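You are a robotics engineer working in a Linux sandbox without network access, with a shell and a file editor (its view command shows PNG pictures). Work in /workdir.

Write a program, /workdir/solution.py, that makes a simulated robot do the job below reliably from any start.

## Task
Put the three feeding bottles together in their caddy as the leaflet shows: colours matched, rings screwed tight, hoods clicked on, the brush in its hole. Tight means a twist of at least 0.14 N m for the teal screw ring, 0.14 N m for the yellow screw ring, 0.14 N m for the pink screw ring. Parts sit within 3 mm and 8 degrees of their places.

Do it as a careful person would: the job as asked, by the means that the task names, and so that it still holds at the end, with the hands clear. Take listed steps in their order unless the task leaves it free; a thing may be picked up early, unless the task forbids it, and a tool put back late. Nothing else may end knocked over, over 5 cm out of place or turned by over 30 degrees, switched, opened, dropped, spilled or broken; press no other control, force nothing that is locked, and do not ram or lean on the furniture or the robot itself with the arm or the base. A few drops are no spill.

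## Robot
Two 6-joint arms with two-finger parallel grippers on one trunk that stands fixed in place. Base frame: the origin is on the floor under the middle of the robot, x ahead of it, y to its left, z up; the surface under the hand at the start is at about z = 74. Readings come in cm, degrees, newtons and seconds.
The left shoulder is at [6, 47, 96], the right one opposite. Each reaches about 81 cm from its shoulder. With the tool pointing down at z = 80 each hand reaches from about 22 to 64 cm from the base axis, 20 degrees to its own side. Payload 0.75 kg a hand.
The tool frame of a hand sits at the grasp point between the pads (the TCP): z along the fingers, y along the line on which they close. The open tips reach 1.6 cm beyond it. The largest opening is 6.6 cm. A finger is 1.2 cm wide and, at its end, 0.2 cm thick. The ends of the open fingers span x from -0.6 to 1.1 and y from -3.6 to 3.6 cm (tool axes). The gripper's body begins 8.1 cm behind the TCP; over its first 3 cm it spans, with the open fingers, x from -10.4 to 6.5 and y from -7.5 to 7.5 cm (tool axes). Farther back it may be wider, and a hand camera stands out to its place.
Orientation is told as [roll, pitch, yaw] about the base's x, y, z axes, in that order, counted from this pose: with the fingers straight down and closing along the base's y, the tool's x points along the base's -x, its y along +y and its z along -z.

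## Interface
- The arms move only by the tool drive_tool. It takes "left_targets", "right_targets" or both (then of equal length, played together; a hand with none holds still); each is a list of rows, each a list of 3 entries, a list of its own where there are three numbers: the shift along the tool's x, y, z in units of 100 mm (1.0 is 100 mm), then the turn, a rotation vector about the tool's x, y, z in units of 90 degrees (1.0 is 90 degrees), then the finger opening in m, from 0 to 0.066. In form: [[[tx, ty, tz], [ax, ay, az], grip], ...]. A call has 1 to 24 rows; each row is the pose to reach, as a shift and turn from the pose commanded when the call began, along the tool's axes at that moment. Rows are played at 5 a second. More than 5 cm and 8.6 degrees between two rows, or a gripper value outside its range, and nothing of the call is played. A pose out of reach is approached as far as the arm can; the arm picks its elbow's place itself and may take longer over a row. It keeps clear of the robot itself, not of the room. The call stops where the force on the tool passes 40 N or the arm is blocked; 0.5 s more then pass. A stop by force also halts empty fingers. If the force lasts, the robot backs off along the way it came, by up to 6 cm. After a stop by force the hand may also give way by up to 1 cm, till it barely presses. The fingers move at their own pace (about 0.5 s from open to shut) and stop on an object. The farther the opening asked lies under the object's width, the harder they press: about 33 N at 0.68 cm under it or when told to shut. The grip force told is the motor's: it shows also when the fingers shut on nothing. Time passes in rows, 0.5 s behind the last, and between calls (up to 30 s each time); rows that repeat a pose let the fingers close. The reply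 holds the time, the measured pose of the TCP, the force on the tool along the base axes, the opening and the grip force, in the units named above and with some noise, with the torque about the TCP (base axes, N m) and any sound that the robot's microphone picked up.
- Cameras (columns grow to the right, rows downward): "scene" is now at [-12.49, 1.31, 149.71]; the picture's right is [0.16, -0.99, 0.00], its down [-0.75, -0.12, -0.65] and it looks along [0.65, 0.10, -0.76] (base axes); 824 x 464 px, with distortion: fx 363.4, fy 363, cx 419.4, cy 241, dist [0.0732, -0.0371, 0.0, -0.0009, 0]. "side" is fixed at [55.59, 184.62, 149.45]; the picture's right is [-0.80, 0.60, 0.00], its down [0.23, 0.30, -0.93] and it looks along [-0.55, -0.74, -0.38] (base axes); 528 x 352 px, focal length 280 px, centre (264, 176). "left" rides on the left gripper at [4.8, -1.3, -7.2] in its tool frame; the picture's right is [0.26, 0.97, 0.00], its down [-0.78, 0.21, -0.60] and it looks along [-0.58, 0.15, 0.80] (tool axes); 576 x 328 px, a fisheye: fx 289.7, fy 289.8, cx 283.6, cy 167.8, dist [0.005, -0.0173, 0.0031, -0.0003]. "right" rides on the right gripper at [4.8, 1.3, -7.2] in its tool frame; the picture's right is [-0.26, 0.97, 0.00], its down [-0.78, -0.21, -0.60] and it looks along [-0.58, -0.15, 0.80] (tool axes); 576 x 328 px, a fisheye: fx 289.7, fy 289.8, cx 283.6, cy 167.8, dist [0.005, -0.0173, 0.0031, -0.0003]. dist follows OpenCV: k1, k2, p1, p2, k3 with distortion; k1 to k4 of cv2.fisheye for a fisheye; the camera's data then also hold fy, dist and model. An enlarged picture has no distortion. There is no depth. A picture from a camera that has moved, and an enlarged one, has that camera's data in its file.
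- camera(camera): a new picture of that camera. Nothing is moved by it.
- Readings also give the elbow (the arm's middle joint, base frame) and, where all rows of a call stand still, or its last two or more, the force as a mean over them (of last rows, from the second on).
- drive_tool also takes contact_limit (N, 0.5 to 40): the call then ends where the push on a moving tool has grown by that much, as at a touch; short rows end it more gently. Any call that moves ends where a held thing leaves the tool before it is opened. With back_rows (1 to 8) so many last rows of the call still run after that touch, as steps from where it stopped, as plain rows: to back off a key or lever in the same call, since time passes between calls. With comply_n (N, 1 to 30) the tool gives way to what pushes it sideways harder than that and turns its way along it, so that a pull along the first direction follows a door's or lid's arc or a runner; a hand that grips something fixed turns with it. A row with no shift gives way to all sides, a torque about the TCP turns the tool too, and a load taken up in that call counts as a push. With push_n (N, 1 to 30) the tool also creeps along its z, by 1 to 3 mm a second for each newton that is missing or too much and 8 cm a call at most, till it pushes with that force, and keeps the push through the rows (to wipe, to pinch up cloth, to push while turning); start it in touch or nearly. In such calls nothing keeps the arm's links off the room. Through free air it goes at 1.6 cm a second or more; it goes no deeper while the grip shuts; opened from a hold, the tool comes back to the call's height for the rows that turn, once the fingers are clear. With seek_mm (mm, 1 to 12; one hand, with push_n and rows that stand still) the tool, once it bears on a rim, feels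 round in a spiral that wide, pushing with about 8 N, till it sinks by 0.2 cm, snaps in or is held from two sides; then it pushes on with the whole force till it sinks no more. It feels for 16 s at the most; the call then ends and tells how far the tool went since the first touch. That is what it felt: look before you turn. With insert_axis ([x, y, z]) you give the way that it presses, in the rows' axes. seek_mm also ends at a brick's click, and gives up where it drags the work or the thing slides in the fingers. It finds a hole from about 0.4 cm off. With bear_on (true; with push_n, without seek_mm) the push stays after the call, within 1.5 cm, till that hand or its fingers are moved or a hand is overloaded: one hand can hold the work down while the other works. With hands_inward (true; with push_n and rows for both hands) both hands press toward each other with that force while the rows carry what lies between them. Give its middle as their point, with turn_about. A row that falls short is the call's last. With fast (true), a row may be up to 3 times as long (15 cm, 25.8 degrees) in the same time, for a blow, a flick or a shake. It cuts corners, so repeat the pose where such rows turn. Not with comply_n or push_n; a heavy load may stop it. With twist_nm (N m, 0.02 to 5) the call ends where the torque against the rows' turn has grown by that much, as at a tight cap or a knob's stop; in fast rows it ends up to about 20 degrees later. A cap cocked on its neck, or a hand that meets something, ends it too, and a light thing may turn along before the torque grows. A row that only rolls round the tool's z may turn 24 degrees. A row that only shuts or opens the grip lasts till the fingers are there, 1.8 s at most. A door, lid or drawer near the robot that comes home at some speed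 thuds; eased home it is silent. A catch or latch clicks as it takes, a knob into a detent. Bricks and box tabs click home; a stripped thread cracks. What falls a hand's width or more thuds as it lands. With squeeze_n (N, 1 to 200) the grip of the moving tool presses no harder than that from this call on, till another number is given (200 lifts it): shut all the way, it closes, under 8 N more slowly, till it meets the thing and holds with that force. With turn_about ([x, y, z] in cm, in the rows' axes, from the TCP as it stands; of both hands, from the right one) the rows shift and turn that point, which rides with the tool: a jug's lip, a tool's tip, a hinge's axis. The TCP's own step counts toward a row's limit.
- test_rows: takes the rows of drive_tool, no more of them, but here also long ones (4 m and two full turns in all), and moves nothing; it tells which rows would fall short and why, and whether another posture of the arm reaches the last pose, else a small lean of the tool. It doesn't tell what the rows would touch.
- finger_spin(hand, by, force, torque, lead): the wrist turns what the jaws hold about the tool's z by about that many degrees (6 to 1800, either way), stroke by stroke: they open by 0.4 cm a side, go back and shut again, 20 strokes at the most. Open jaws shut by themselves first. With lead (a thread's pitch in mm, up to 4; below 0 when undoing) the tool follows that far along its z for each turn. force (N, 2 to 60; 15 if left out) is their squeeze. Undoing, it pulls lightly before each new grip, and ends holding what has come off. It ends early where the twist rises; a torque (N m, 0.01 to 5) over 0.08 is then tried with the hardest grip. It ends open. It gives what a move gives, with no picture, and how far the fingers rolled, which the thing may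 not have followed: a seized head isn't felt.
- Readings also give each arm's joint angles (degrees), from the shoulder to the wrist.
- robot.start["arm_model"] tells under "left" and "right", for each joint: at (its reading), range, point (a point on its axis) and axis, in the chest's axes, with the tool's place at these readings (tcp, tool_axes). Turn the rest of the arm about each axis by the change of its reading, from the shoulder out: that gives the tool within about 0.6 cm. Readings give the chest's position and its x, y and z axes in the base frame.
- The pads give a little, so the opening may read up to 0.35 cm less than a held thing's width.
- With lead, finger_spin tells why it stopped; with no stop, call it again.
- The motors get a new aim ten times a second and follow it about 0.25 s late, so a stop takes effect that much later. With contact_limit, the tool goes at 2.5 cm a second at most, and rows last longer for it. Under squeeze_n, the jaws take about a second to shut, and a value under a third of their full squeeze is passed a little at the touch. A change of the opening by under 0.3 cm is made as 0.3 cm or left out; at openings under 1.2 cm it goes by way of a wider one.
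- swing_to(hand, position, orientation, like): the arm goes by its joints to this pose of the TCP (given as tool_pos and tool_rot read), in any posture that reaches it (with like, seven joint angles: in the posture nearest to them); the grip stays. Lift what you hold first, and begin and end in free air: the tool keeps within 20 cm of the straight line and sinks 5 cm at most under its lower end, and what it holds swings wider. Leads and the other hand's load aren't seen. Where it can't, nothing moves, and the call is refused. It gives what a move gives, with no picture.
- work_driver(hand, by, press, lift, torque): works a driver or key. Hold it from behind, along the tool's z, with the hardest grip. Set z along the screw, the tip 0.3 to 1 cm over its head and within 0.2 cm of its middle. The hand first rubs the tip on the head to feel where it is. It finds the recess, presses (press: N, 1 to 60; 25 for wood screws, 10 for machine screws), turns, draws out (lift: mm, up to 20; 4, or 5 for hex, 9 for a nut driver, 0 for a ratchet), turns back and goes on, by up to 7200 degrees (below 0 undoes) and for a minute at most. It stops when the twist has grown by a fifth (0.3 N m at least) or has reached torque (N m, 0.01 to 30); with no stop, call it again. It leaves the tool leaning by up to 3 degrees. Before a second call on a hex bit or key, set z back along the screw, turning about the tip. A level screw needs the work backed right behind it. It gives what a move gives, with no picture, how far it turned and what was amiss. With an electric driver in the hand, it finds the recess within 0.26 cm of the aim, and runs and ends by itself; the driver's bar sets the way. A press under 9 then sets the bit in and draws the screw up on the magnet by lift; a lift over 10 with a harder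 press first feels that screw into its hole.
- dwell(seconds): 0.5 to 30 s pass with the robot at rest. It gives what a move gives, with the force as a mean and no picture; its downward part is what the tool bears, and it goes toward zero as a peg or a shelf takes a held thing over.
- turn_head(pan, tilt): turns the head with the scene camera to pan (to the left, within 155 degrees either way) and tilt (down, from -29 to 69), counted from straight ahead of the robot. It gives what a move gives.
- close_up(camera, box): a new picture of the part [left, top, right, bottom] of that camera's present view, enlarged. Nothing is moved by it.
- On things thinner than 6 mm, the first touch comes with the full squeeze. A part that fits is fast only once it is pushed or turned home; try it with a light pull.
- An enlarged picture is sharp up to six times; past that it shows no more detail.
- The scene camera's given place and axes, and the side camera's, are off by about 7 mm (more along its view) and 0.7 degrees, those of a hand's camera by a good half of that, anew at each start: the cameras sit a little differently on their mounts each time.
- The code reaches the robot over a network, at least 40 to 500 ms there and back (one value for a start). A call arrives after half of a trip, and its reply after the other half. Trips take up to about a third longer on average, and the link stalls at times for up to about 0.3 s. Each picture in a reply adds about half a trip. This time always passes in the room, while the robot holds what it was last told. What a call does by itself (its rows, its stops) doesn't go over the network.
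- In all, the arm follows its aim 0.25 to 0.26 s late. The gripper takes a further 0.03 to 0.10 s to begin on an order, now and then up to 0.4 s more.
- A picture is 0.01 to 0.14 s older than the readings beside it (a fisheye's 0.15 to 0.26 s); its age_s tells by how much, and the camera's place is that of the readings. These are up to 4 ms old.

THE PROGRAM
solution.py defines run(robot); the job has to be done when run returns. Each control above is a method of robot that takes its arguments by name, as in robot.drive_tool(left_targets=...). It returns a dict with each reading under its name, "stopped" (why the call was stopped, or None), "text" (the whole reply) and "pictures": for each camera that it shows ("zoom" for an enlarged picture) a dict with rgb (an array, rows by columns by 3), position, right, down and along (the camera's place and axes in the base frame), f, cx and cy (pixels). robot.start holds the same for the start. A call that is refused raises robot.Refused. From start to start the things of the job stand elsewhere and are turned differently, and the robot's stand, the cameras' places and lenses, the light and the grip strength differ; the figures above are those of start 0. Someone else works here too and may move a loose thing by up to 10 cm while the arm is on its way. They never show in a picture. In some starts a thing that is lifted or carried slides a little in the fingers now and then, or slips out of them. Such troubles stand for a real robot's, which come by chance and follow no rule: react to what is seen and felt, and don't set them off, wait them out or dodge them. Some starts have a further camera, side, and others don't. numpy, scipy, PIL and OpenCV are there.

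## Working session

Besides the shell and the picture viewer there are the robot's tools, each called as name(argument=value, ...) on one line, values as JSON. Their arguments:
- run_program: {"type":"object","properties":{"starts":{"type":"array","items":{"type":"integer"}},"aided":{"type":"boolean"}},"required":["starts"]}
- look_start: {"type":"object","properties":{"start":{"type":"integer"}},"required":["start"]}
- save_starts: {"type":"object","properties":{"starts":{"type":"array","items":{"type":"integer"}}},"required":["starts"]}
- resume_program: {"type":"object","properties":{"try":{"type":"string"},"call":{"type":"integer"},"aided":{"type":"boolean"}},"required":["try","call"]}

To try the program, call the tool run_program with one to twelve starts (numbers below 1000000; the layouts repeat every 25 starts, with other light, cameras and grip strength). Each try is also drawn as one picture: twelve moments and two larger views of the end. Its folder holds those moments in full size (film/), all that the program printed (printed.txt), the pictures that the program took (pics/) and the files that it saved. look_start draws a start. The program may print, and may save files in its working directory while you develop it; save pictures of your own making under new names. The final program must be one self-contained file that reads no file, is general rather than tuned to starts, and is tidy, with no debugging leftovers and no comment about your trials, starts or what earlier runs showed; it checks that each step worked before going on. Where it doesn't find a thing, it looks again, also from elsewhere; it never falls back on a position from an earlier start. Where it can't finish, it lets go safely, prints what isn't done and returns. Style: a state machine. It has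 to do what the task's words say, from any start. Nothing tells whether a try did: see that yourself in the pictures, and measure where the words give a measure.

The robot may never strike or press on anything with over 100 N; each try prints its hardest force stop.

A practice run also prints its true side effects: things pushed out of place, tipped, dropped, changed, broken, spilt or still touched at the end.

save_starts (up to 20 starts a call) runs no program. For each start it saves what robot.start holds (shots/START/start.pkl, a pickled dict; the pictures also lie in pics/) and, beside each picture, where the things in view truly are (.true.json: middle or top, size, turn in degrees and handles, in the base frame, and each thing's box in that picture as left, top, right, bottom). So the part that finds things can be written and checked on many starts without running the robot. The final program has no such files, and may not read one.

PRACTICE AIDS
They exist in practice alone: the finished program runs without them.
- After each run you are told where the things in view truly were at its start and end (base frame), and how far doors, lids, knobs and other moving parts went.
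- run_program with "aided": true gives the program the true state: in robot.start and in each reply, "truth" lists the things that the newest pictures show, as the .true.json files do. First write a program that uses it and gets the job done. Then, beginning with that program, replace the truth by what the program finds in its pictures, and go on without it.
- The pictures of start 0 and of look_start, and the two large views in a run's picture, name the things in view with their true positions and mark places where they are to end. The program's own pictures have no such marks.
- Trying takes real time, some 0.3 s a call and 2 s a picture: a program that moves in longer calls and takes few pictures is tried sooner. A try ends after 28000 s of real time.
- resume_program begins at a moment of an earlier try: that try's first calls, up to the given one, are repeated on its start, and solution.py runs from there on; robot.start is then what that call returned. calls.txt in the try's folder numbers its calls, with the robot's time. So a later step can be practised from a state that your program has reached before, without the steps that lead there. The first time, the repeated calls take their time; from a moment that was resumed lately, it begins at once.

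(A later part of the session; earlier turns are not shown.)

run_program(starts=[217,218,219,220,221,222,223,224,225,226,227,228])

```text
start 217: the program ran to its end; ended at 1306 s after 680 calls; force stops 0; side effects: none; picture: runs/038_start217/film.png
truly, at the start (base frame, cm): teal feeding bottle middle [42.0, 43.4, 79.4], turned 174.0 degrees; vent tube middle [30.9, 29.0, 77.7], turned 1.0 degrees; bottle teat middle [30.3, 36.7, 76.7], turned 98.0 degrees; yellow feeding bottle middle [60.4, 38.4, 80.4], turned 83.0 degrees; vent tube middle [47.2, 31.5, 76.3], turned -113.0 degrees; bottle teat middle [33.1, -8.8, 77.0], turned 124.0 degrees; pink feeding bottle middle [38.7, 33.6, 80.4], turned 119.0 degrees; vent tube middle [56.1, 29.3, 76.3], turned 176.0 degrees; bottle teat middle [35.3, 0.1, 77.0], turned 20.0 degrees; teat brush middle [38.5, -8.0, 80.9], turned -90.0 degrees; teal screw ring middle [58.7, -28.6, 76.3], turned 129.0 degrees; teal teat hood middle [36.3, -36.8, 76.1], turned -103.0 degrees; yellow screw ring middle [37.0, 15.4, 76.3], turned -34.0 degrees; yellow teat hood middle [50.4, -29.5, 77.1], turned 26.0 degrees; pink screw ring middle [48.0, -18.0, 76.3], turned -90.0 degrees; pink teat hood middle [67.2, -22.6, 76.1], turned -89.0 degrees
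truly, at the end (base frame, cm): teal feeding bottle middle [53.6, 15.3, 81.1], turned -54.0 degrees; vent tube middle [53.6, 15.3, 84.0], turned 159.0 degrees; bottle teat middle [53.6, 15.4, 88.8], turned -103.0 degrees; yellow feeding bottle middle [53.5, 6.7, 81.1], turned 113.0 degrees; vent tube middle [53.4, 6.7, 84.0], turned 23.0 degrees; bottle teat middle [53.7, -1.6, 88.8], turned 147.0 degrees; pink feeding bottle middle [53.6, -1.6, 81.1], turned -66.0 degrees; vent tube middle [53.7, -1.6, 84.0], turned 53.0 degrees; bottle teat middle [60.4, 10.0, 77.0], turned 133.0 degrees; teat brush middle [38.5, -8.0, 80.9], turned -90.0 degrees; teal screw ring middle [58.7, -28.6, 76.3], turned 129.0 degrees; teal teat hood middle [36.3, -36.8, 76.1], turned -103.0 degrees; yellow screw ring middle [37.0, 15.4, 76.3], turned -34.0 degrees; yellow teat hood middle [50.4, -29.5, 77.1], turned 26.0 degrees; pink screw ring middle [48.0, -18.0, 76.3], turned -90.0 degrees; pink teat hood middle [67.2, -22.6, 76.1], turned -89.0 degrees
Setback: the right arm was stopped: stopped in row 2 (right hand): the held thing left the tool; the commanded pose is now the measured one
Setback: the tan teat is not where it was
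Setback: there is no room for the left hand at the tan teat
Setback: there is no room for the left hand at the tan teat
Setback: the left arm was stopped: stopped in row 2 (left hand): the held thing left the tool; the commanded pose is now the measured one
Not done: tan teat, teal ring, yellow ring, pink ring, teal hood, yellow hood, pink hood, orange brush

start 218: the program ran to its end; ended at 2253 s after 1034 calls; force stops 0; side effects: none; picture: runs/038_start218/film.png
truly, at the start (base frame, cm): teal feeding bottle middle [44.8, 30.8, 79.4], turned -165.0 degrees; vent tube middle [44.0, -2.0, 76.3], turned 167.0 degrees; bottle teat middle [34.5, 0.1, 77.0], turned 126.0 degrees; yellow feeding bottle middle [61.2, 24.1, 80.4], turned 95.0 degrees; vent tube middle [43.8, 12.3, 76.3], turned 180.0 degrees; bottle teat middle [29.7, 7.1, 76.5], turned 44.0 degrees; pink feeding bottle middle [33.6, -9.8, 80.4], turned 91.0 degrees; vent tube middle [62.2, 5.3, 76.1], turned 77.0 degrees; bottle teat middle [30.1, -24.7, 76.6], turned -115.0 degrees; teat brush middle [38.5, -23.0, 80.9], turned -90.0 degrees; teal screw ring middle [62.4, -33.0, 76.3], turned -179.0 degrees; teal teat hood middle [48.3, -51.0, 76.1], turned -71.0 degrees; yellow screw ring middle [34.5, -36.1, 76.3], turned -135.0 degrees; yellow teat hood middle [48.0, -42.0, 77.1], turned -90.0 degrees; pink screw ring middle [40.6, -47.4, 76.1], turned -4.0 degrees; pink teat hood middle [63.6, -47.4, 76.7], turned 24.0 degrees
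truly, at the end (base frame, cm): teal feeding bottle middle [53.7, 0.5, 81.1], turned -125.0 degrees; vent tube middle [53.7, 0.5, 84.0], turned -58.0 degrees; bottle teat middle [53.7, 0.5, 88.8], turned -52.0 degrees; yellow feeding bottle middle [53.6, -8.1, 81.1], turned -156.0 degrees; vent tube middle [53.7, -8.1, 84.0], turned -22.0 degrees; bottle teat middle [53.7, -8.2, 88.8], turned -152.0 degrees; pink feeding bottle middle [53.6, -16.6, 81.1], turned -128.0 degrees; vent tube middle [53.6, -16.5, 84.0], turned 44.0 degrees; bottle teat middle [53.6, -16.5, 88.8], turned 38.0 degrees; teat brush middle [53.6, -23.2, 81.6], turned 111.0 degrees; teal screw ring middle [53.7, 0.5, 86.7], turned 38.0 degrees; teal teat hood middle [53.7, 0.5, 89.4], turned 179.0 degrees; yellow screw ring middle [53.6, -8.1, 86.7], turned 34.0 degrees; yellow teat hood middle [53.6, -8.1, 89.4], turned 144.0 degrees; pink screw ring middle [53.6, -16.6, 86.7], turned 57.0 degrees; pink teat hood middle [53.6, -16.6, 89.4], turned 112.0 degrees
The teal ring has twice borne a twist of 0.21 N m or more.
The yellow ring has twice borne a twist of 0.21 N m or more.
The pink ring has twice borne a twist of 0.21 N m or more.
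The three bottles and the brush are in the caddy.

start 219: the program ran to its end; ended at 2005 s after 1155 calls; force stops 0; side effects: none; picture: runs/038_start219/film.png
truly, at the start (base frame, cm): teal feeding bottle middle [38.7, 49.1, 79.4], turned 71.0 degrees; vent tube middle [35.8, 34.1, 76.3], turned 160.0 degrees; bottle teat middle [38.6, 18.3, 77.0], turned -21.0 degrees; yellow feeding bottle middle [58.5, 41.0, 80.4], turned -90.0 degrees; vent tube middle [49.4, 48.5, 77.7], turned -56.0 degrees; bottle teat middle [30.3, 42.3, 76.6], turned -104.0 degrees; pink feeding bottle middle [49.9, 40.3, 80.4], turned -173.0 degrees; vent tube middle [65.3, 40.0, 77.7], turned -167.0 degrees; bottle teat middle [39.7, 2.4, 77.0], turned 29.0 degrees; teat brush middle [38.5, -3.0, 80.9], turned -90.0 degrees; teal screw ring middle [68.4, -17.2, 75.3], turned -63.0 degrees; teal teat hood middle [38.2, -24.3, 77.1], turned -176.0 degrees; yellow screw ring middle [48.7, -20.9, 76.3], turned 166.0 degrees; yellow teat hood middle [64.2, -29.4, 76.1], turned -17.0 degrees; pink screw ring middle [43.8, -5.0, 76.3], turned 102.0 degrees; pink teat hood middle [63.0, -6.2, 77.1], turned -77.0 degrees
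truly, at the end (base frame, cm): teal feeding bottle middle [53.6, 20.3, 81.1], turned 77.0 degrees; vent tube middle [53.4, 11.9, 84.0], turned -101.0 degrees; bottle teat middle [53.6, 20.3, 88.8], turned 82.0 degrees; yellow feeding bottle middle [53.4, 11.9, 81.1], turned -79.0 degrees; vent tube middle [53.7, 20.2, 84.0], turned -40.0 degrees; bottle teat middle [53.4, 11.9, 88.8], turned -27.0 degrees; pink feeding bottle middle [53.6, 3.4, 81.1], turned -148.0 degrees; vent tube middle [53.5, 3.5, 84.0], turned 8.0 degrees; bottle teat middle [53.5, 3.5, 88.8], turned -115.0 degrees; teat brush middle [53.4, -3.2, 81.6], turned -117.0 degrees; teal screw ring middle [53.6, 20.3, 86.7], turned 172.0 degrees; teal teat hood middle [53.6, 20.3, 89.4], turned -132.0 degrees; yellow screw ring middle [53.4, 11.9, 86.7], turned -15.0 degrees; yellow teat hood middle [53.4, 11.9, 89.4], turned 39.0 degrees; pink screw ring middle [53.6, 3.4, 86.7], turned -71.0 degrees; pink teat hood middle [53.6, 3.4, 89.4], turned -96.0 degrees
The teal ring has twice borne a twist of 0.21 N m or more.
The yellow ring has twice borne a twist of 0.21 N m or more.
The pink ring has twice borne a twist of 0.21 N m or more.
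Setback: there is no room for the right hand at the yellow hood
The three bottles and the brush are in the caddy.

start 220: the program ran to its end; ended at 2050 s after 1150 calls; force stops 0; side effects: none; picture: runs/038_start220/film.png
truly, at the start (base frame, cm): teal feeding bottle middle [61.3, 40.5, 79.4], turned -150.0 degrees; vent tube middle [34.1, 38.7, 77.7], turned 168.0 degrees; bottle teat middle [50.0, 36.9, 76.6], turned -99.0 degrees; yellow feeding bottle middle [72.9, 29.1, 76.6], turned 86.0 degrees; vent tube middle [32.5, 29.9, 75.7], turned -119.0 degrees; bottle teat middle [29.8, -1.6, 76.5], turned -75.0 degrees; pink feeding bottle middle [33.0, 17.2, 80.4], turned 166.0 degrees; vent tube middle [62.7, -2.1, 76.3], turned -170.0 degrees; bottle teat middle [44.7, -20.5, 77.0], turned -92.0 degrees; teat brush middle [38.5, -13.0, 80.9], turned -90.0 degrees; teal screw ring middle [53.2, -23.1, 76.3], turned -54.0 degrees; teal teat hood middle [31.8, -38.4, 76.6], turned -125.0 degrees; yellow screw ring middle [37.5, -20.6, 76.3], turned 96.0 degrees; yellow teat hood middle [37.6, -8.1, 77.1], turned -91.0 degrees; pink screw ring middle [36.8, 5.7, 76.3], turned -121.0 degrees; pink teat hood middle [58.0, -38.2, 76.7], turned -40.0 degrees
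truly, at the end (base frame, cm): teal feeding bottle middle [53.7, 10.5, 81.1], turned 79.0 degrees; vent tube middle [53.6, 10.5, 84.0], turned 144.0 degrees; bottle teat middle [53.6, 10.5, 88.8], turned 25.0 degrees; yellow feeding bottle middle [53.6, 1.8, 81.1], turned -4.0 degrees; vent tube middle [53.6, 1.8, 84.0], turned -117.0 degrees; bottle teat middle [53.7, 1.7, 88.8], turned -87.0 degrees; pink feeding bottle middle [53.6, -6.7, 81.1], turned 74.0 degrees; vent tube middle [53.6, -6.6, 84.0], turned 143.0 degrees; bottle teat middle [53.6, -6.6, 88.8], turned 45.0 degrees; teat brush middle [53.6, -13.2, 81.6], turned 129.0 degrees; teal screw ring middle [53.7, 10.5, 86.7], turned -17.0 degrees; teal teat hood middle [53.7, 10.5, 89.4], turned 19.0 degrees; yellow screw ring middle [53.6, 1.8, 86.7], turned 180.0 degrees; yellow teat hood middle [53.6, 1.8, 89.4], turned -91.0 degrees; pink screw ring middle [53.6, -6.7, 86.7], turned 154.0 degrees; pink teat hood middle [53.6, -6.7, 89.4], turned 96.0 degrees
Setback: the purple vent is not where it was
The teal ring has twice borne a twist of 0.20 N m or more.
The yellow ring has twice borne a twist of 0.21 N m or more.
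The pink ring has twice borne a twist of 0.21 N m or more.
The three bottles and the brush are in the caddy.

start 221: the program ran to its end; ended at 1994 s after 1093 calls; force stops 0; side effects: none; picture: runs/038_start221/film.png
truly, at the start (base frame, cm): teal feeding bottle middle [45.1, 33.5, 80.4], turned -173.0 degrees; vent tube middle [46.3, 44.7, 77.7], turned -42.0 degrees; bottle teat middle [42.4, 20.6, 77.0], turned 1.0 degrees; yellow feeding bottle middle [57.7, 48.7, 76.6], turned -177.0 degrees; vent tube middle [42.3, 11.2, 76.3], turned 93.0 degrees; bottle teat middle [30.4, 8.3, 76.7], turned -78.0 degrees; pink feeding bottle middle [35.0, 38.6, 80.4], turned -112.0 degrees; vent tube middle [65.8, 30.4, 77.7], turned -152.0 degrees; bottle teat middle [33.3, 25.5, 77.0], turned 100.0 degrees; teat brush middle [38.5, -8.0, 80.9], turned -90.0 degrees; teal screw ring middle [62.4, -9.6, 76.3], turned -114.0 degrees; teal teat hood middle [59.7, -35.9, 76.1], turned 61.0 degrees; yellow screw ring middle [49.0, -34.2, 75.3], turned 176.0 degrees; yellow teat hood middle [29.5, -27.7, 76.6], turned 37.0 degrees; pink screw ring middle [50.5, -16.7, 76.3], turned -94.0 degrees; pink teat hood middle [65.4, -22.2, 76.9], turned -119.0 degrees
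truly, at the end (base frame, cm): teal feeding bottle middle [53.6, 15.3, 81.1], turned -126.0 degrees; vent tube middle [53.7, 15.2, 84.0], turned 32.0 degrees; bottle teat middle [53.7, 15.3, 88.8], turned 57.0 degrees; yellow feeding bottle middle [53.5, 6.9, 81.1], turned 121.0 degrees; vent tube middle [53.5, -1.6, 84.0], turned -84.0 degrees; bottle teat middle [53.5, -1.7, 88.8], turned 63.0 degrees; pink feeding bottle middle [53.6, -1.6, 81.1], turned -41.0 degrees; vent tube middle [53.4, 6.9, 84.0], turned 131.0 degrees; bottle teat middle [53.4, 6.9, 88.8], turned 158.0 degrees; teat brush middle [53.5, -8.2, 81.6], turned 8.0 degrees; teal screw ring middle [53.6, 15.3, 86.7], turned 125.0 degrees; teal teat hood middle [53.6, 15.3, 89.4], turned 122.0 degrees; yellow screw ring middle [53.5, 6.9, 86.7], turned -63.0 degrees; yellow teat hood middle [53.5, 6.9, 89.4], turned -80.0 degrees; pink screw ring middle [53.6, -1.6, 86.7], turned 179.0 degrees; pink teat hood middle [53.6, -1.6, 89.4], turned -99.0 degrees
The teal ring has twice borne a twist of 0.21 N m or more.
The yellow ring has twice borne a twist of 0.21 N m or more.
Setback: the pink ring is not where it was
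The pink ring has twice borne a twist of 0.21 N m or more.
The three bottles and the brush are in the caddy.

start 222: the program ran to its end; ended at 2001 s after 1116 calls; force stops 0; side effects: none; picture: runs/038_start222/film.png
truly, at the start (base frame, cm): teal feeding bottle middle [48.9, 28.8, 80.4], turned -10.0 degrees; vent tube middle [31.0, 6.9, 77.7], turned 33.0 degrees; bottle teat middle [38.5, 7.5, 77.0], turned -90.0 degrees; yellow feeding bottle middle [73.1, 26.4, 76.6], turned -86.0 degrees; vent tube middle [38.8, 15.6, 76.3], turned -67.0 degrees; bottle teat middle [40.3, 23.0, 77.0], turned 179.0 degrees; pink feeding bottle middle [36.8, 34.0, 79.4], turned 99.0 degrees; vent tube middle [61.6, -5.6, 76.3], turned -4.0 degrees; bottle teat middle [51.1, 18.8, 77.0], turned 63.0 degrees; teat brush middle [38.5, -18.0, 80.9], turned -90.0 degrees; teal screw ring middle [66.8, -39.7, 75.9], turned 24.0 degrees; teal teat hood middle [33.6, -33.5, 77.1], turned -83.0 degrees; yellow screw ring middle [42.3, -46.6, 75.3], turned -10.0 degrees; yellow teat hood middle [52.4, -37.2, 77.1], turned -177.0 degrees; pink screw ring middle [43.9, -29.6, 76.3], turned -7.0 degrees; pink teat hood middle [62.8, -23.9, 77.1], turned -13.0 degrees
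truly, at the end (base frame, cm): teal feeding bottle middle [53.4, 5.3, 81.1], turned 93.0 degrees; vent tube middle [53.4, 5.3, 84.0], turned -54.0 degrees; bottle teat middle [53.5, -3.2, 88.8], turned -144.0 degrees; yellow feeding bottle middle [53.5, -3.2, 81.1], turned -63.0 degrees; vent tube middle [53.5, -3.2, 84.0], turned 72.0 degrees; bottle teat middle [53.6, -11.7, 88.8], turned 88.0 degrees; pink feeding bottle middle [53.6, -11.6, 81.1], turned 150.0 degrees; vent tube middle [53.6, -11.6, 84.0], turned -122.0 degrees; bottle teat middle [53.4, 5.3, 88.8], turned 44.0 degrees; teat brush middle [53.5, -18.2, 81.6], turned 55.0 degrees; teal screw ring middle [53.4, 5.3, 86.7], turned -64.0 degrees; teal teat hood middle [53.4, 5.3, 89.4], turned 164.0 degrees; yellow screw ring middle [53.5, -3.2, 86.7], turned -109.0 degrees; yellow teat hood middle [53.5, -3.2, 89.4], turned -149.0 degrees; pink screw ring middle [53.6, -11.6, 86.7], turned -3.0 degrees; pink teat hood middle [53.6, -11.6, 89.4], turned 2.0 degrees
Setback: the tan teat is not in the hand
The teal ring has twice borne a twist of 0.21 N m or more.
The yellow ring has twice borne a twist of 0.21 N m or more.
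The pink ring has twice borne a twist of 0.18 N m or more.
The three bottles and the brush are in the caddy.

start 223: the program ran to its end; ended at 1954 s after 1110 calls; force stops 0; side effects: none; picture: runs/038_start223/film.png
truly, at the start (base frame, cm): teal feeding bottle middle [53.0, 41.0, 80.4], turned -90.0 degrees; vent tube middle [36.4, 33.9, 75.8], turned 157.0 degrees; bottle teat middle [43.6, 41.3, 77.0], turned -24.0 degrees; yellow feeding bottle middle [66.8, 45.4, 80.4], turned -162.0 degrees; vent tube middle [37.9, 45.8, 75.3], turned 43.0 degrees; bottle teat middle [35.3, 23.8, 76.7], turned -5.0 degrees; pink feeding bottle middle [57.4, 49.9, 79.4], turned -23.0 degrees; vent tube middle [63.6, 35.8, 76.3], turned 71.0 degrees; bottle teat middle [47.4, 5.0, 77.0], turned -122.0 degrees; teat brush middle [43.5, -3.0, 80.9], turned -90.0 degrees; teal screw ring middle [66.1, -11.5, 76.3], turned -33.0 degrees; teal teat hood middle [54.5, -23.4, 77.1], turned 143.0 degrees; yellow screw ring middle [46.3, -31.2, 75.3], turned -69.0 degrees; yellow teat hood middle [42.9, -12.0, 77.1], turned -82.0 degrees; pink screw ring middle [51.2, -11.0, 76.3], turned -67.0 degrees; pink teat hood middle [68.5, -23.2, 77.1], turned 63.0 degrees
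truly, at the end (base frame, cm): teal feeding bottle middle [58.6, 20.3, 81.1], turned 99.0 degrees; vent tube middle [58.5, 20.3, 84.0], turned 30.0 degrees; bottle teat middle [58.5, 20.3, 88.8], turned 140.0 degrees; yellow feeding bottle middle [58.4, 11.9, 81.1], turned 93.0 degrees; vent tube middle [58.4, 12.0, 84.0], turned 109.0 degrees; bottle teat middle [58.4, 12.0, 88.8], turned 26.0 degrees; pink feeding bottle middle [58.5, 3.3, 81.1], turned 120.0 degrees; vent tube middle [58.6, 3.3, 84.0], turned -82.0 degrees; bottle teat middle [58.6, 3.3, 88.8], turned 116.0 degrees; teat brush middle [58.4, -3.2, 81.6], turned -97.0 degrees; teal screw ring middle [58.6, 20.3, 86.7], turned -41.0 degrees; teal teat hood middle [58.6, 20.3, 89.4], turned -145.0 degrees; yellow screw ring middle [58.4, 11.9, 86.7], turned 169.0 degrees; yellow teat hood middle [58.4, 11.9, 89.4], turned -26.0 degrees; pink screw ring middle [58.5, 3.3, 86.7], turned -77.0 degrees; pink teat hood middle [58.5, 3.3, 89.4], turned 42.0 degrees
The teal ring has twice borne a twist of 0.21 N m or more.
The yellow ring has twice borne a twist of 0.21 N m or more.
The pink ring has twice borne a twist of 0.21 N m or more.
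The three bottles and the brush are in the caddy.

start 224: the program ran to its end; ended at 1940 s after 1122 calls; force stops 0; side effects: none; picture: runs/038_start224/film.png
truly, at the start (base frame, cm): teal feeding bottle middle [44.9, 32.8, 80.4], turned 12.0 degrees; vent tube middle [40.6, 40.0, 77.7], turned 91.0 degrees; bottle teat middle [31.9, 15.0, 77.0], turned -140.0 degrees; yellow feeding bottle middle [63.2, 5.9, 80.4], turned 4.0 degrees; vent tube middle [40.7, -6.0, 76.3], turned 136.0 degrees; bottle teat middle [32.9, -6.7, 77.0], turned -74.0 degrees; pink feeding bottle middle [31.8, 26.5, 80.4], turned -133.0 degrees; vent tube middle [65.5, 28.3, 77.7], turned -115.0 degrees; bottle teat middle [29.6, 1.3, 76.5], turned -33.0 degrees; teat brush middle [38.5, -13.0, 80.9], turned -90.0 degrees; teal screw ring middle [58.5, -23.0, 76.3], turned -90.0 degrees; teal teat hood middle [48.9, -21.3, 77.1], turned -126.0 degrees; yellow screw ring middle [43.5, -13.5, 76.3], turned 178.0 degrees; yellow teat hood middle [37.6, -40.3, 76.1], turned 59.0 degrees; pink screw ring middle [50.1, -41.8, 75.3], turned 13.0 degrees; pink teat hood middle [53.4, -33.7, 77.1], turned 120.0 degrees
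truly, at the end (base frame, cm): teal feeding bottle middle [53.6, 10.4, 81.1], turned 168.0 degrees; vent tube middle [53.4, 2.0, 84.0], turned -169.0 degrees; bottle teat middle [53.7, 10.5, 88.8], turned -157.0 degrees; yellow feeding bottle middle [53.4, 1.9, 81.1], turned -78.0 degrees; vent tube middle [53.6, -6.6, 84.0], turned -35.0 degrees; bottle teat middle [53.6, -6.6, 88.8], turned -37.0 degrees; pink feeding bottle middle [53.6, -6.6, 81.1], turned -57.0 degrees; vent tube middle [53.6, 10.4, 84.0], turned -160.0 degrees; bottle teat middle [53.4, 2.0, 88.8], turned 35.0 degrees; teat brush middle [53.5, -13.3, 81.6], turned 124.0 degrees; teal screw ring middle [53.6, 10.4, 86.7], turned -77.0 degrees; teal teat hood middle [53.6, 10.4, 89.4], turned -128.0 degrees; yellow screw ring middle [53.4, 1.9, 86.7], turned 59.0 degrees; yellow teat hood middle [53.4, 1.9, 89.4], turned -134.0 degrees; pink screw ring middle [53.6, -6.6, 86.7], turned -142.0 degrees; pink teat hood middle [53.6, -6.6, 89.4], turned 2.0 degrees
Setback: the left arm was stopped: stopped in row 1 (left hand): the held thing left the tool; the commanded pose is now the measured one
The teal ring has twice borne a twist of 0.21 N m or more.
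Setback: there is no room for the right hand at the yellow ring
The yellow ring has twice borne a twist of 0.21 N m or more.
The pink ring has twice borne a twist of 0.21 N m or more.
The three bottles and the brush are in the caddy.

start 225: the program ran to its end; ended at 1908 s after 1064 calls; force stops 0; side effects: none; picture: runs/038_start225/film.png
truly, at the start (base frame, cm): teal feeding bottle middle [40.5, 35.3, 80.4], turned 12.0 degrees; vent tube middle [32.1, 26.1, 76.3], turned -54.0 degrees; bottle teat middle [27.5, 2.9, 77.0], turned 100.0 degrees; yellow feeding bottle middle [57.8, 29.1, 80.4], turned -167.0 degrees; vent tube middle [56.0, 38.3, 77.7], turned -57.0 degrees; bottle teat middle [33.8, 34.8, 77.0], turned -97.0 degrees; pink feeding bottle middle [46.3, 20.1, 80.4], turned 60.0 degrees; vent tube middle [59.6, 8.9, 75.7], turned 51.0 degrees; bottle teat middle [39.0, -1.7, 77.0], turned 107.0 degrees; teat brush middle [33.5, -13.0, 80.9], turned -90.0 degrees; teal screw ring middle [49.7, -21.0, 76.3], turned 115.0 degrees; teal teat hood middle [42.5, -31.8, 77.1], turned -55.0 degrees; yellow screw ring middle [28.1, -20.2, 76.3], turned 105.0 degrees; yellow teat hood middle [49.4, -41.9, 76.1], turned 116.0 degrees; pink screw ring middle [39.6, -23.1, 76.3], turned -112.0 degrees; pink teat hood middle [56.7, -32.9, 77.1], turned 59.0 degrees
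truly, at the end (base frame, cm): teal feeding bottle middle [48.5, 10.4, 81.1], turned 78.0 degrees; vent tube middle [48.4, 10.4, 84.0], turned -71.0 degrees; bottle teat middle [48.6, 2.0, 88.8], turned 152.0 degrees; yellow feeding bottle middle [48.6, 1.9, 81.1], turned 54.0 degrees; vent tube middle [48.6, 2.0, 84.0], turned 167.0 degrees; bottle teat middle [48.4, 10.4, 88.8], turned -21.0 degrees; pink feeding bottle middle [48.6, -6.5, 81.1], turned -125.0 degrees; vent tube middle [48.6, -6.6, 84.0], turned 169.0 degrees; bottle teat middle [48.6, -6.6, 88.8], turned -62.0 degrees; teat brush middle [48.5, -13.3, 81.6], turned 61.0 degrees; teal screw ring middle [48.5, 10.4, 86.7], turned 8.0 degrees; teal teat hood middle [48.5, 10.4, 89.4], turned 108.0 degrees; yellow screw ring middle [48.6, 1.9, 86.7], turned -76.0 degrees; yellow teat hood middle [48.6, 1.9, 89.4], turned 0.0 degrees; pink screw ring middle [48.6, -6.5, 86.7], turned -146.0 degrees; pink teat hood middle [48.6, -6.5, 89.4], turned 83.0 degrees
The teal ring has twice borne a twist of 0.21 N m or more.
The yellow ring has twice borne a twist of 0.21 N m or more.
The pink ring has twice borne a twist of 0.21 N m or more.
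Setback: the teal hood is not where it was
The three bottles and the brush are in the caddy.

start 226: the program ran to its end; ended at 2083 s after 1209 calls; force stops 0; side effects: none; picture: runs/038_start226/film.png
truly, at the start (base frame, cm): teal feeding bottle middle [49.6, 29.4, 80.4], turned -151.0 degrees; vent tube middle [43.7, 36.8, 76.3], turned 117.0 degrees; bottle teat middle [38.4, 1.1, 77.0], turned -165.0 degrees; yellow feeding bottle middle [61.2, 39.9, 80.4], turned -54.0 degrees; vent tube middle [35.8, 35.6, 75.8], turned 118.0 degrees; bottle teat middle [50.0, -3.5, 77.0], turned 94.0 degrees; pink feeding bottle middle [45.4, 45.4, 79.4], turned -90.0 degrees; vent tube middle [67.9, 24.7, 76.3], turned -24.0 degrees; bottle teat middle [45.6, 6.1, 77.0], turned -73.0 degrees; teat brush middle [43.5, -8.0, 80.9], turned -90.0 degrees; teal screw ring middle [61.9, -15.9, 76.3], turned 113.0 degrees; teal teat hood middle [45.6, -33.4, 76.7], turned 94.0 degrees; yellow screw ring middle [37.9, -8.6, 76.3], turned 165.0 degrees; yellow teat hood middle [43.2, -17.5, 77.1], turned 68.0 degrees; pink screw ring middle [35.5, 9.4, 76.1], turned -36.0 degrees; pink teat hood middle [62.1, -30.6, 77.1], turned 88.0 degrees
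truly, at the end (base frame, cm): teal feeding bottle middle [58.5, 15.4, 81.1], turned 13.0 degrees; vent tube middle [58.8, 7.0, 84.0], turned -91.0 degrees; bottle teat middle [59.0, -1.5, 88.8], turned 139.0 degrees; yellow feeding bottle middle [58.8, 7.0, 81.1], turned 125.0 degrees; vent tube middle [58.9, -1.4, 84.0], turned -80.0 degrees; bottle teat middle [58.8, 7.1, 88.8], turned -30.0 degrees; pink feeding bottle middle [58.9, -1.4, 81.1], turned -79.0 degrees; vent tube middle [58.6, 15.4, 84.0], turned -109.0 degrees; bottle teat middle [58.6, 15.3, 88.8], turned -114.0 degrees; teat brush middle [59.1, -8.1, 81.6], turned -5.0 degrees; teal screw ring middle [58.5, 15.4, 86.7], turned 53.0 degrees; teal teat hood middle [58.5, 15.4, 89.4], turned -112.0 degrees; yellow screw ring middle [58.8, 7.0, 86.7], turned 55.0 degrees; yellow teat hood middle [58.8, 7.0, 89.4], turned -27.0 degrees; pink screw ring middle [58.9, -1.4, 86.7], turned 102.0 degrees; pink teat hood middle [58.9, -1.4, 89.4], turned -172.0 degrees
Setback: the left arm was stopped: stopped in row 5 (left hand): the held thing left the tool; the commanded pose is now the measured one
The teal ring has twice borne a twist of 0.21 N m or more.
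The yellow ring has twice borne a twist of 0.21 N m or more.
Setback: the pink ring does not sit straight
The pink ring has twice borne a twist of 0.21 N m or more.
Setback: there is no room for the right hand at the yellow hood
The three bottles and the brush are in the caddy.

start 227: the program ran to its end; ended at 2094 s after 1133 calls; force stops 0; side effects: none; picture: runs/038_start227/film.png
truly, at the start (base frame, cm): teal feeding bottle middle [35.8, 30.7, 79.4], turned 28.0 degrees; vent tube middle [45.0, -7.9, 76.3], turned -10.0 degrees; bottle teat middle [37.3, 6.0, 77.0], turned 168.0 degrees; yellow feeding bottle middle [72.8, 24.9, 76.6], turned 88.0 degrees; vent tube middle [43.8, 28.9, 77.7], turned -53.0 degrees; bottle teat middle [29.9, -13.2, 76.5], turned -106.0 degrees; pink feeding bottle middle [35.0, 21.8, 80.4], turned -7.0 degrees; vent tube middle [61.4, -10.2, 76.3], turned -176.0 degrees; bottle teat middle [36.6, -5.9, 77.0], turned 62.0 degrees; teat brush middle [38.5, -23.0, 80.9], turned -90.0 degrees; teal screw ring middle [57.1, -34.2, 76.3], turned -166.0 degrees; teal teat hood middle [43.7, -26.2, 77.1], turned 91.0 degrees; yellow screw ring middle [30.9, -24.4, 76.2], turned 87.0 degrees; yellow teat hood middle [36.8, -39.4, 77.1], turned -64.0 degrees; pink screw ring middle [50.4, -42.8, 76.3], turned -66.0 degrees; pink teat hood middle [59.4, -45.0, 77.1], turned 8.0 degrees
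truly, at the end (base frame, cm): teal feeding bottle middle [53.6, 0.5, 81.1], turned 10.0 degrees; vent tube middle [53.7, -8.0, 84.0], turned -103.0 degrees; bottle teat middle [53.6, 0.5, 88.8], turned -1.0 degrees; yellow feeding bottle middle [53.7, -8.0, 81.1], turned -13.0 degrees; vent tube middle [53.6, 0.5, 84.0], turned -14.0 degrees; bottle teat middle [53.7, -16.5, 88.8], turned 46.0 degrees; pink feeding bottle middle [53.7, -16.5, 81.1], turned -23.0 degrees; vent tube middle [53.7, -16.5, 84.0], turned 8.0 degrees; bottle teat middle [53.7, -8.0, 88.8], turned -101.0 degrees; teat brush middle [53.8, -23.1, 81.6], turned 161.0 degrees; teal screw ring middle [53.6, 0.5, 86.7], turned -8.0 degrees; teal teat hood middle [53.6, 0.5, 89.4], turned 58.0 degrees; yellow screw ring middle [53.7, -8.0, 86.7], turned 171.0 degrees; yellow teat hood middle [53.7, -8.0, 89.4], turned 112.0 degrees; pink screw ring middle [53.7, -16.5, 86.7], turned 120.0 degrees; pink teat hood middle [53.7, -16.5, 89.4], turned 30.0 degrees
The teal ring has twice borne a twist of 0.21 N m or more.
The yellow ring has twice borne a twist of 0.21 N m or more.
The pink ring has twice borne a twist of 0.21 N m or more.
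The three bottles and the brush are in the caddy.

start 228: the program ran to its end; ended at 2460 s after 1332 calls; force stops 0; side effects: none; picture: runs/038_start228/film.png
truly, at the start (base frame, cm): teal feeding bottle middle [49.5, 44.0, 79.4], turned 25.0 degrees; vent tube middle [49.8, -0.4, 76.3], turned -174.0 degrees; bottle teat middle [48.9, 9.8, 77.0], turned 135.0 degrees; yellow feeding bottle middle [66.6, 49.2, 76.6], turned -179.0 degrees; vent tube middle [40.3, 43.3, 77.7], turned 120.0 degrees; bottle teat middle [34.9, 14.2, 76.5], turned 66.0 degrees; pink feeding bottle middle [37.6, 34.8, 80.4], turned -76.0 degrees; vent tube middle [59.7, 41.2, 77.7], turned -15.0 degrees; bottle teat middle [56.8, -17.4, 77.0], turned 11.0 degrees; teat brush middle [43.5, -8.0, 80.9], turned -90.0 degrees; teal screw ring middle [68.6, -10.2, 76.3], turned 82.0 degrees; teal teat hood middle [37.7, -33.0, 76.7], turned 162.0 degrees; yellow screw ring middle [45.5, -24.5, 76.3], turned -88.0 degrees; yellow teat hood middle [37.9, -23.0, 77.1], turned -43.0 degrees; pink screw ring middle [53.2, -35.7, 75.3], turned 25.0 degrees; pink teat hood middle [72.7, -30.8, 76.1], turned 168.0 degrees
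truly, at the end (base frame, cm): teal feeding bottle middle [58.6, 15.2, 81.1], turned 78.0 degrees; vent tube middle [58.6, -1.6, 84.0], turned -14.0 degrees; yellow feeding bottle middle [58.5, 6.8, 81.1], turned 29.0 degrees; vent tube middle [58.6, 15.2, 84.0], turned 167.0 degrees; bottle teat middle [58.6, 15.2, 88.8], turned 114.0 degrees; pink feeding bottle middle [58.6, -1.6, 81.1], turned -38.0 degrees; vent tube middle [58.5, 6.9, 84.0], turned -174.0 degrees; teat brush middle [58.5, -8.2, 81.6], turned -4.0 degrees; teal screw ring middle [58.6, 15.2, 86.7], turned 40.0 degrees; teal teat hood middle [58.6, 15.2, 89.4], turned -34.0 degrees; yellow screw ring middle [58.5, 6.8, 86.7], turned -7.0 degrees; yellow teat hood middle [58.5, 6.8, 89.4], turned 56.0 degrees; pink screw ring middle [58.6, -1.6, 86.7], turned 158.0 degrees; pink teat hood middle [58.6, -1.6, 89.4], turned -172.0 degrees
Setback: the left arm was stopped: stopped in row 10 (left hand): the held thing left the tool; the commanded pose is now the measured one
Setback: the tan teat is not where it was
Setback: the tan teat is not in the hand
Setback: the right arm was stopped: stopped in row 4 (right hand): the held thing left the tool; the commanded pose is now the measured one
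The teal ring has twice borne a twist of 0.21 N m or more.
Setback: there is no room for the right hand at the yellow ring
The yellow ring has twice borne a twist of 0.21 N m or more.
The pink ring has twice borne a twist of 0.21 N m or more.
The three bottles and the brush are in the caddy.
```

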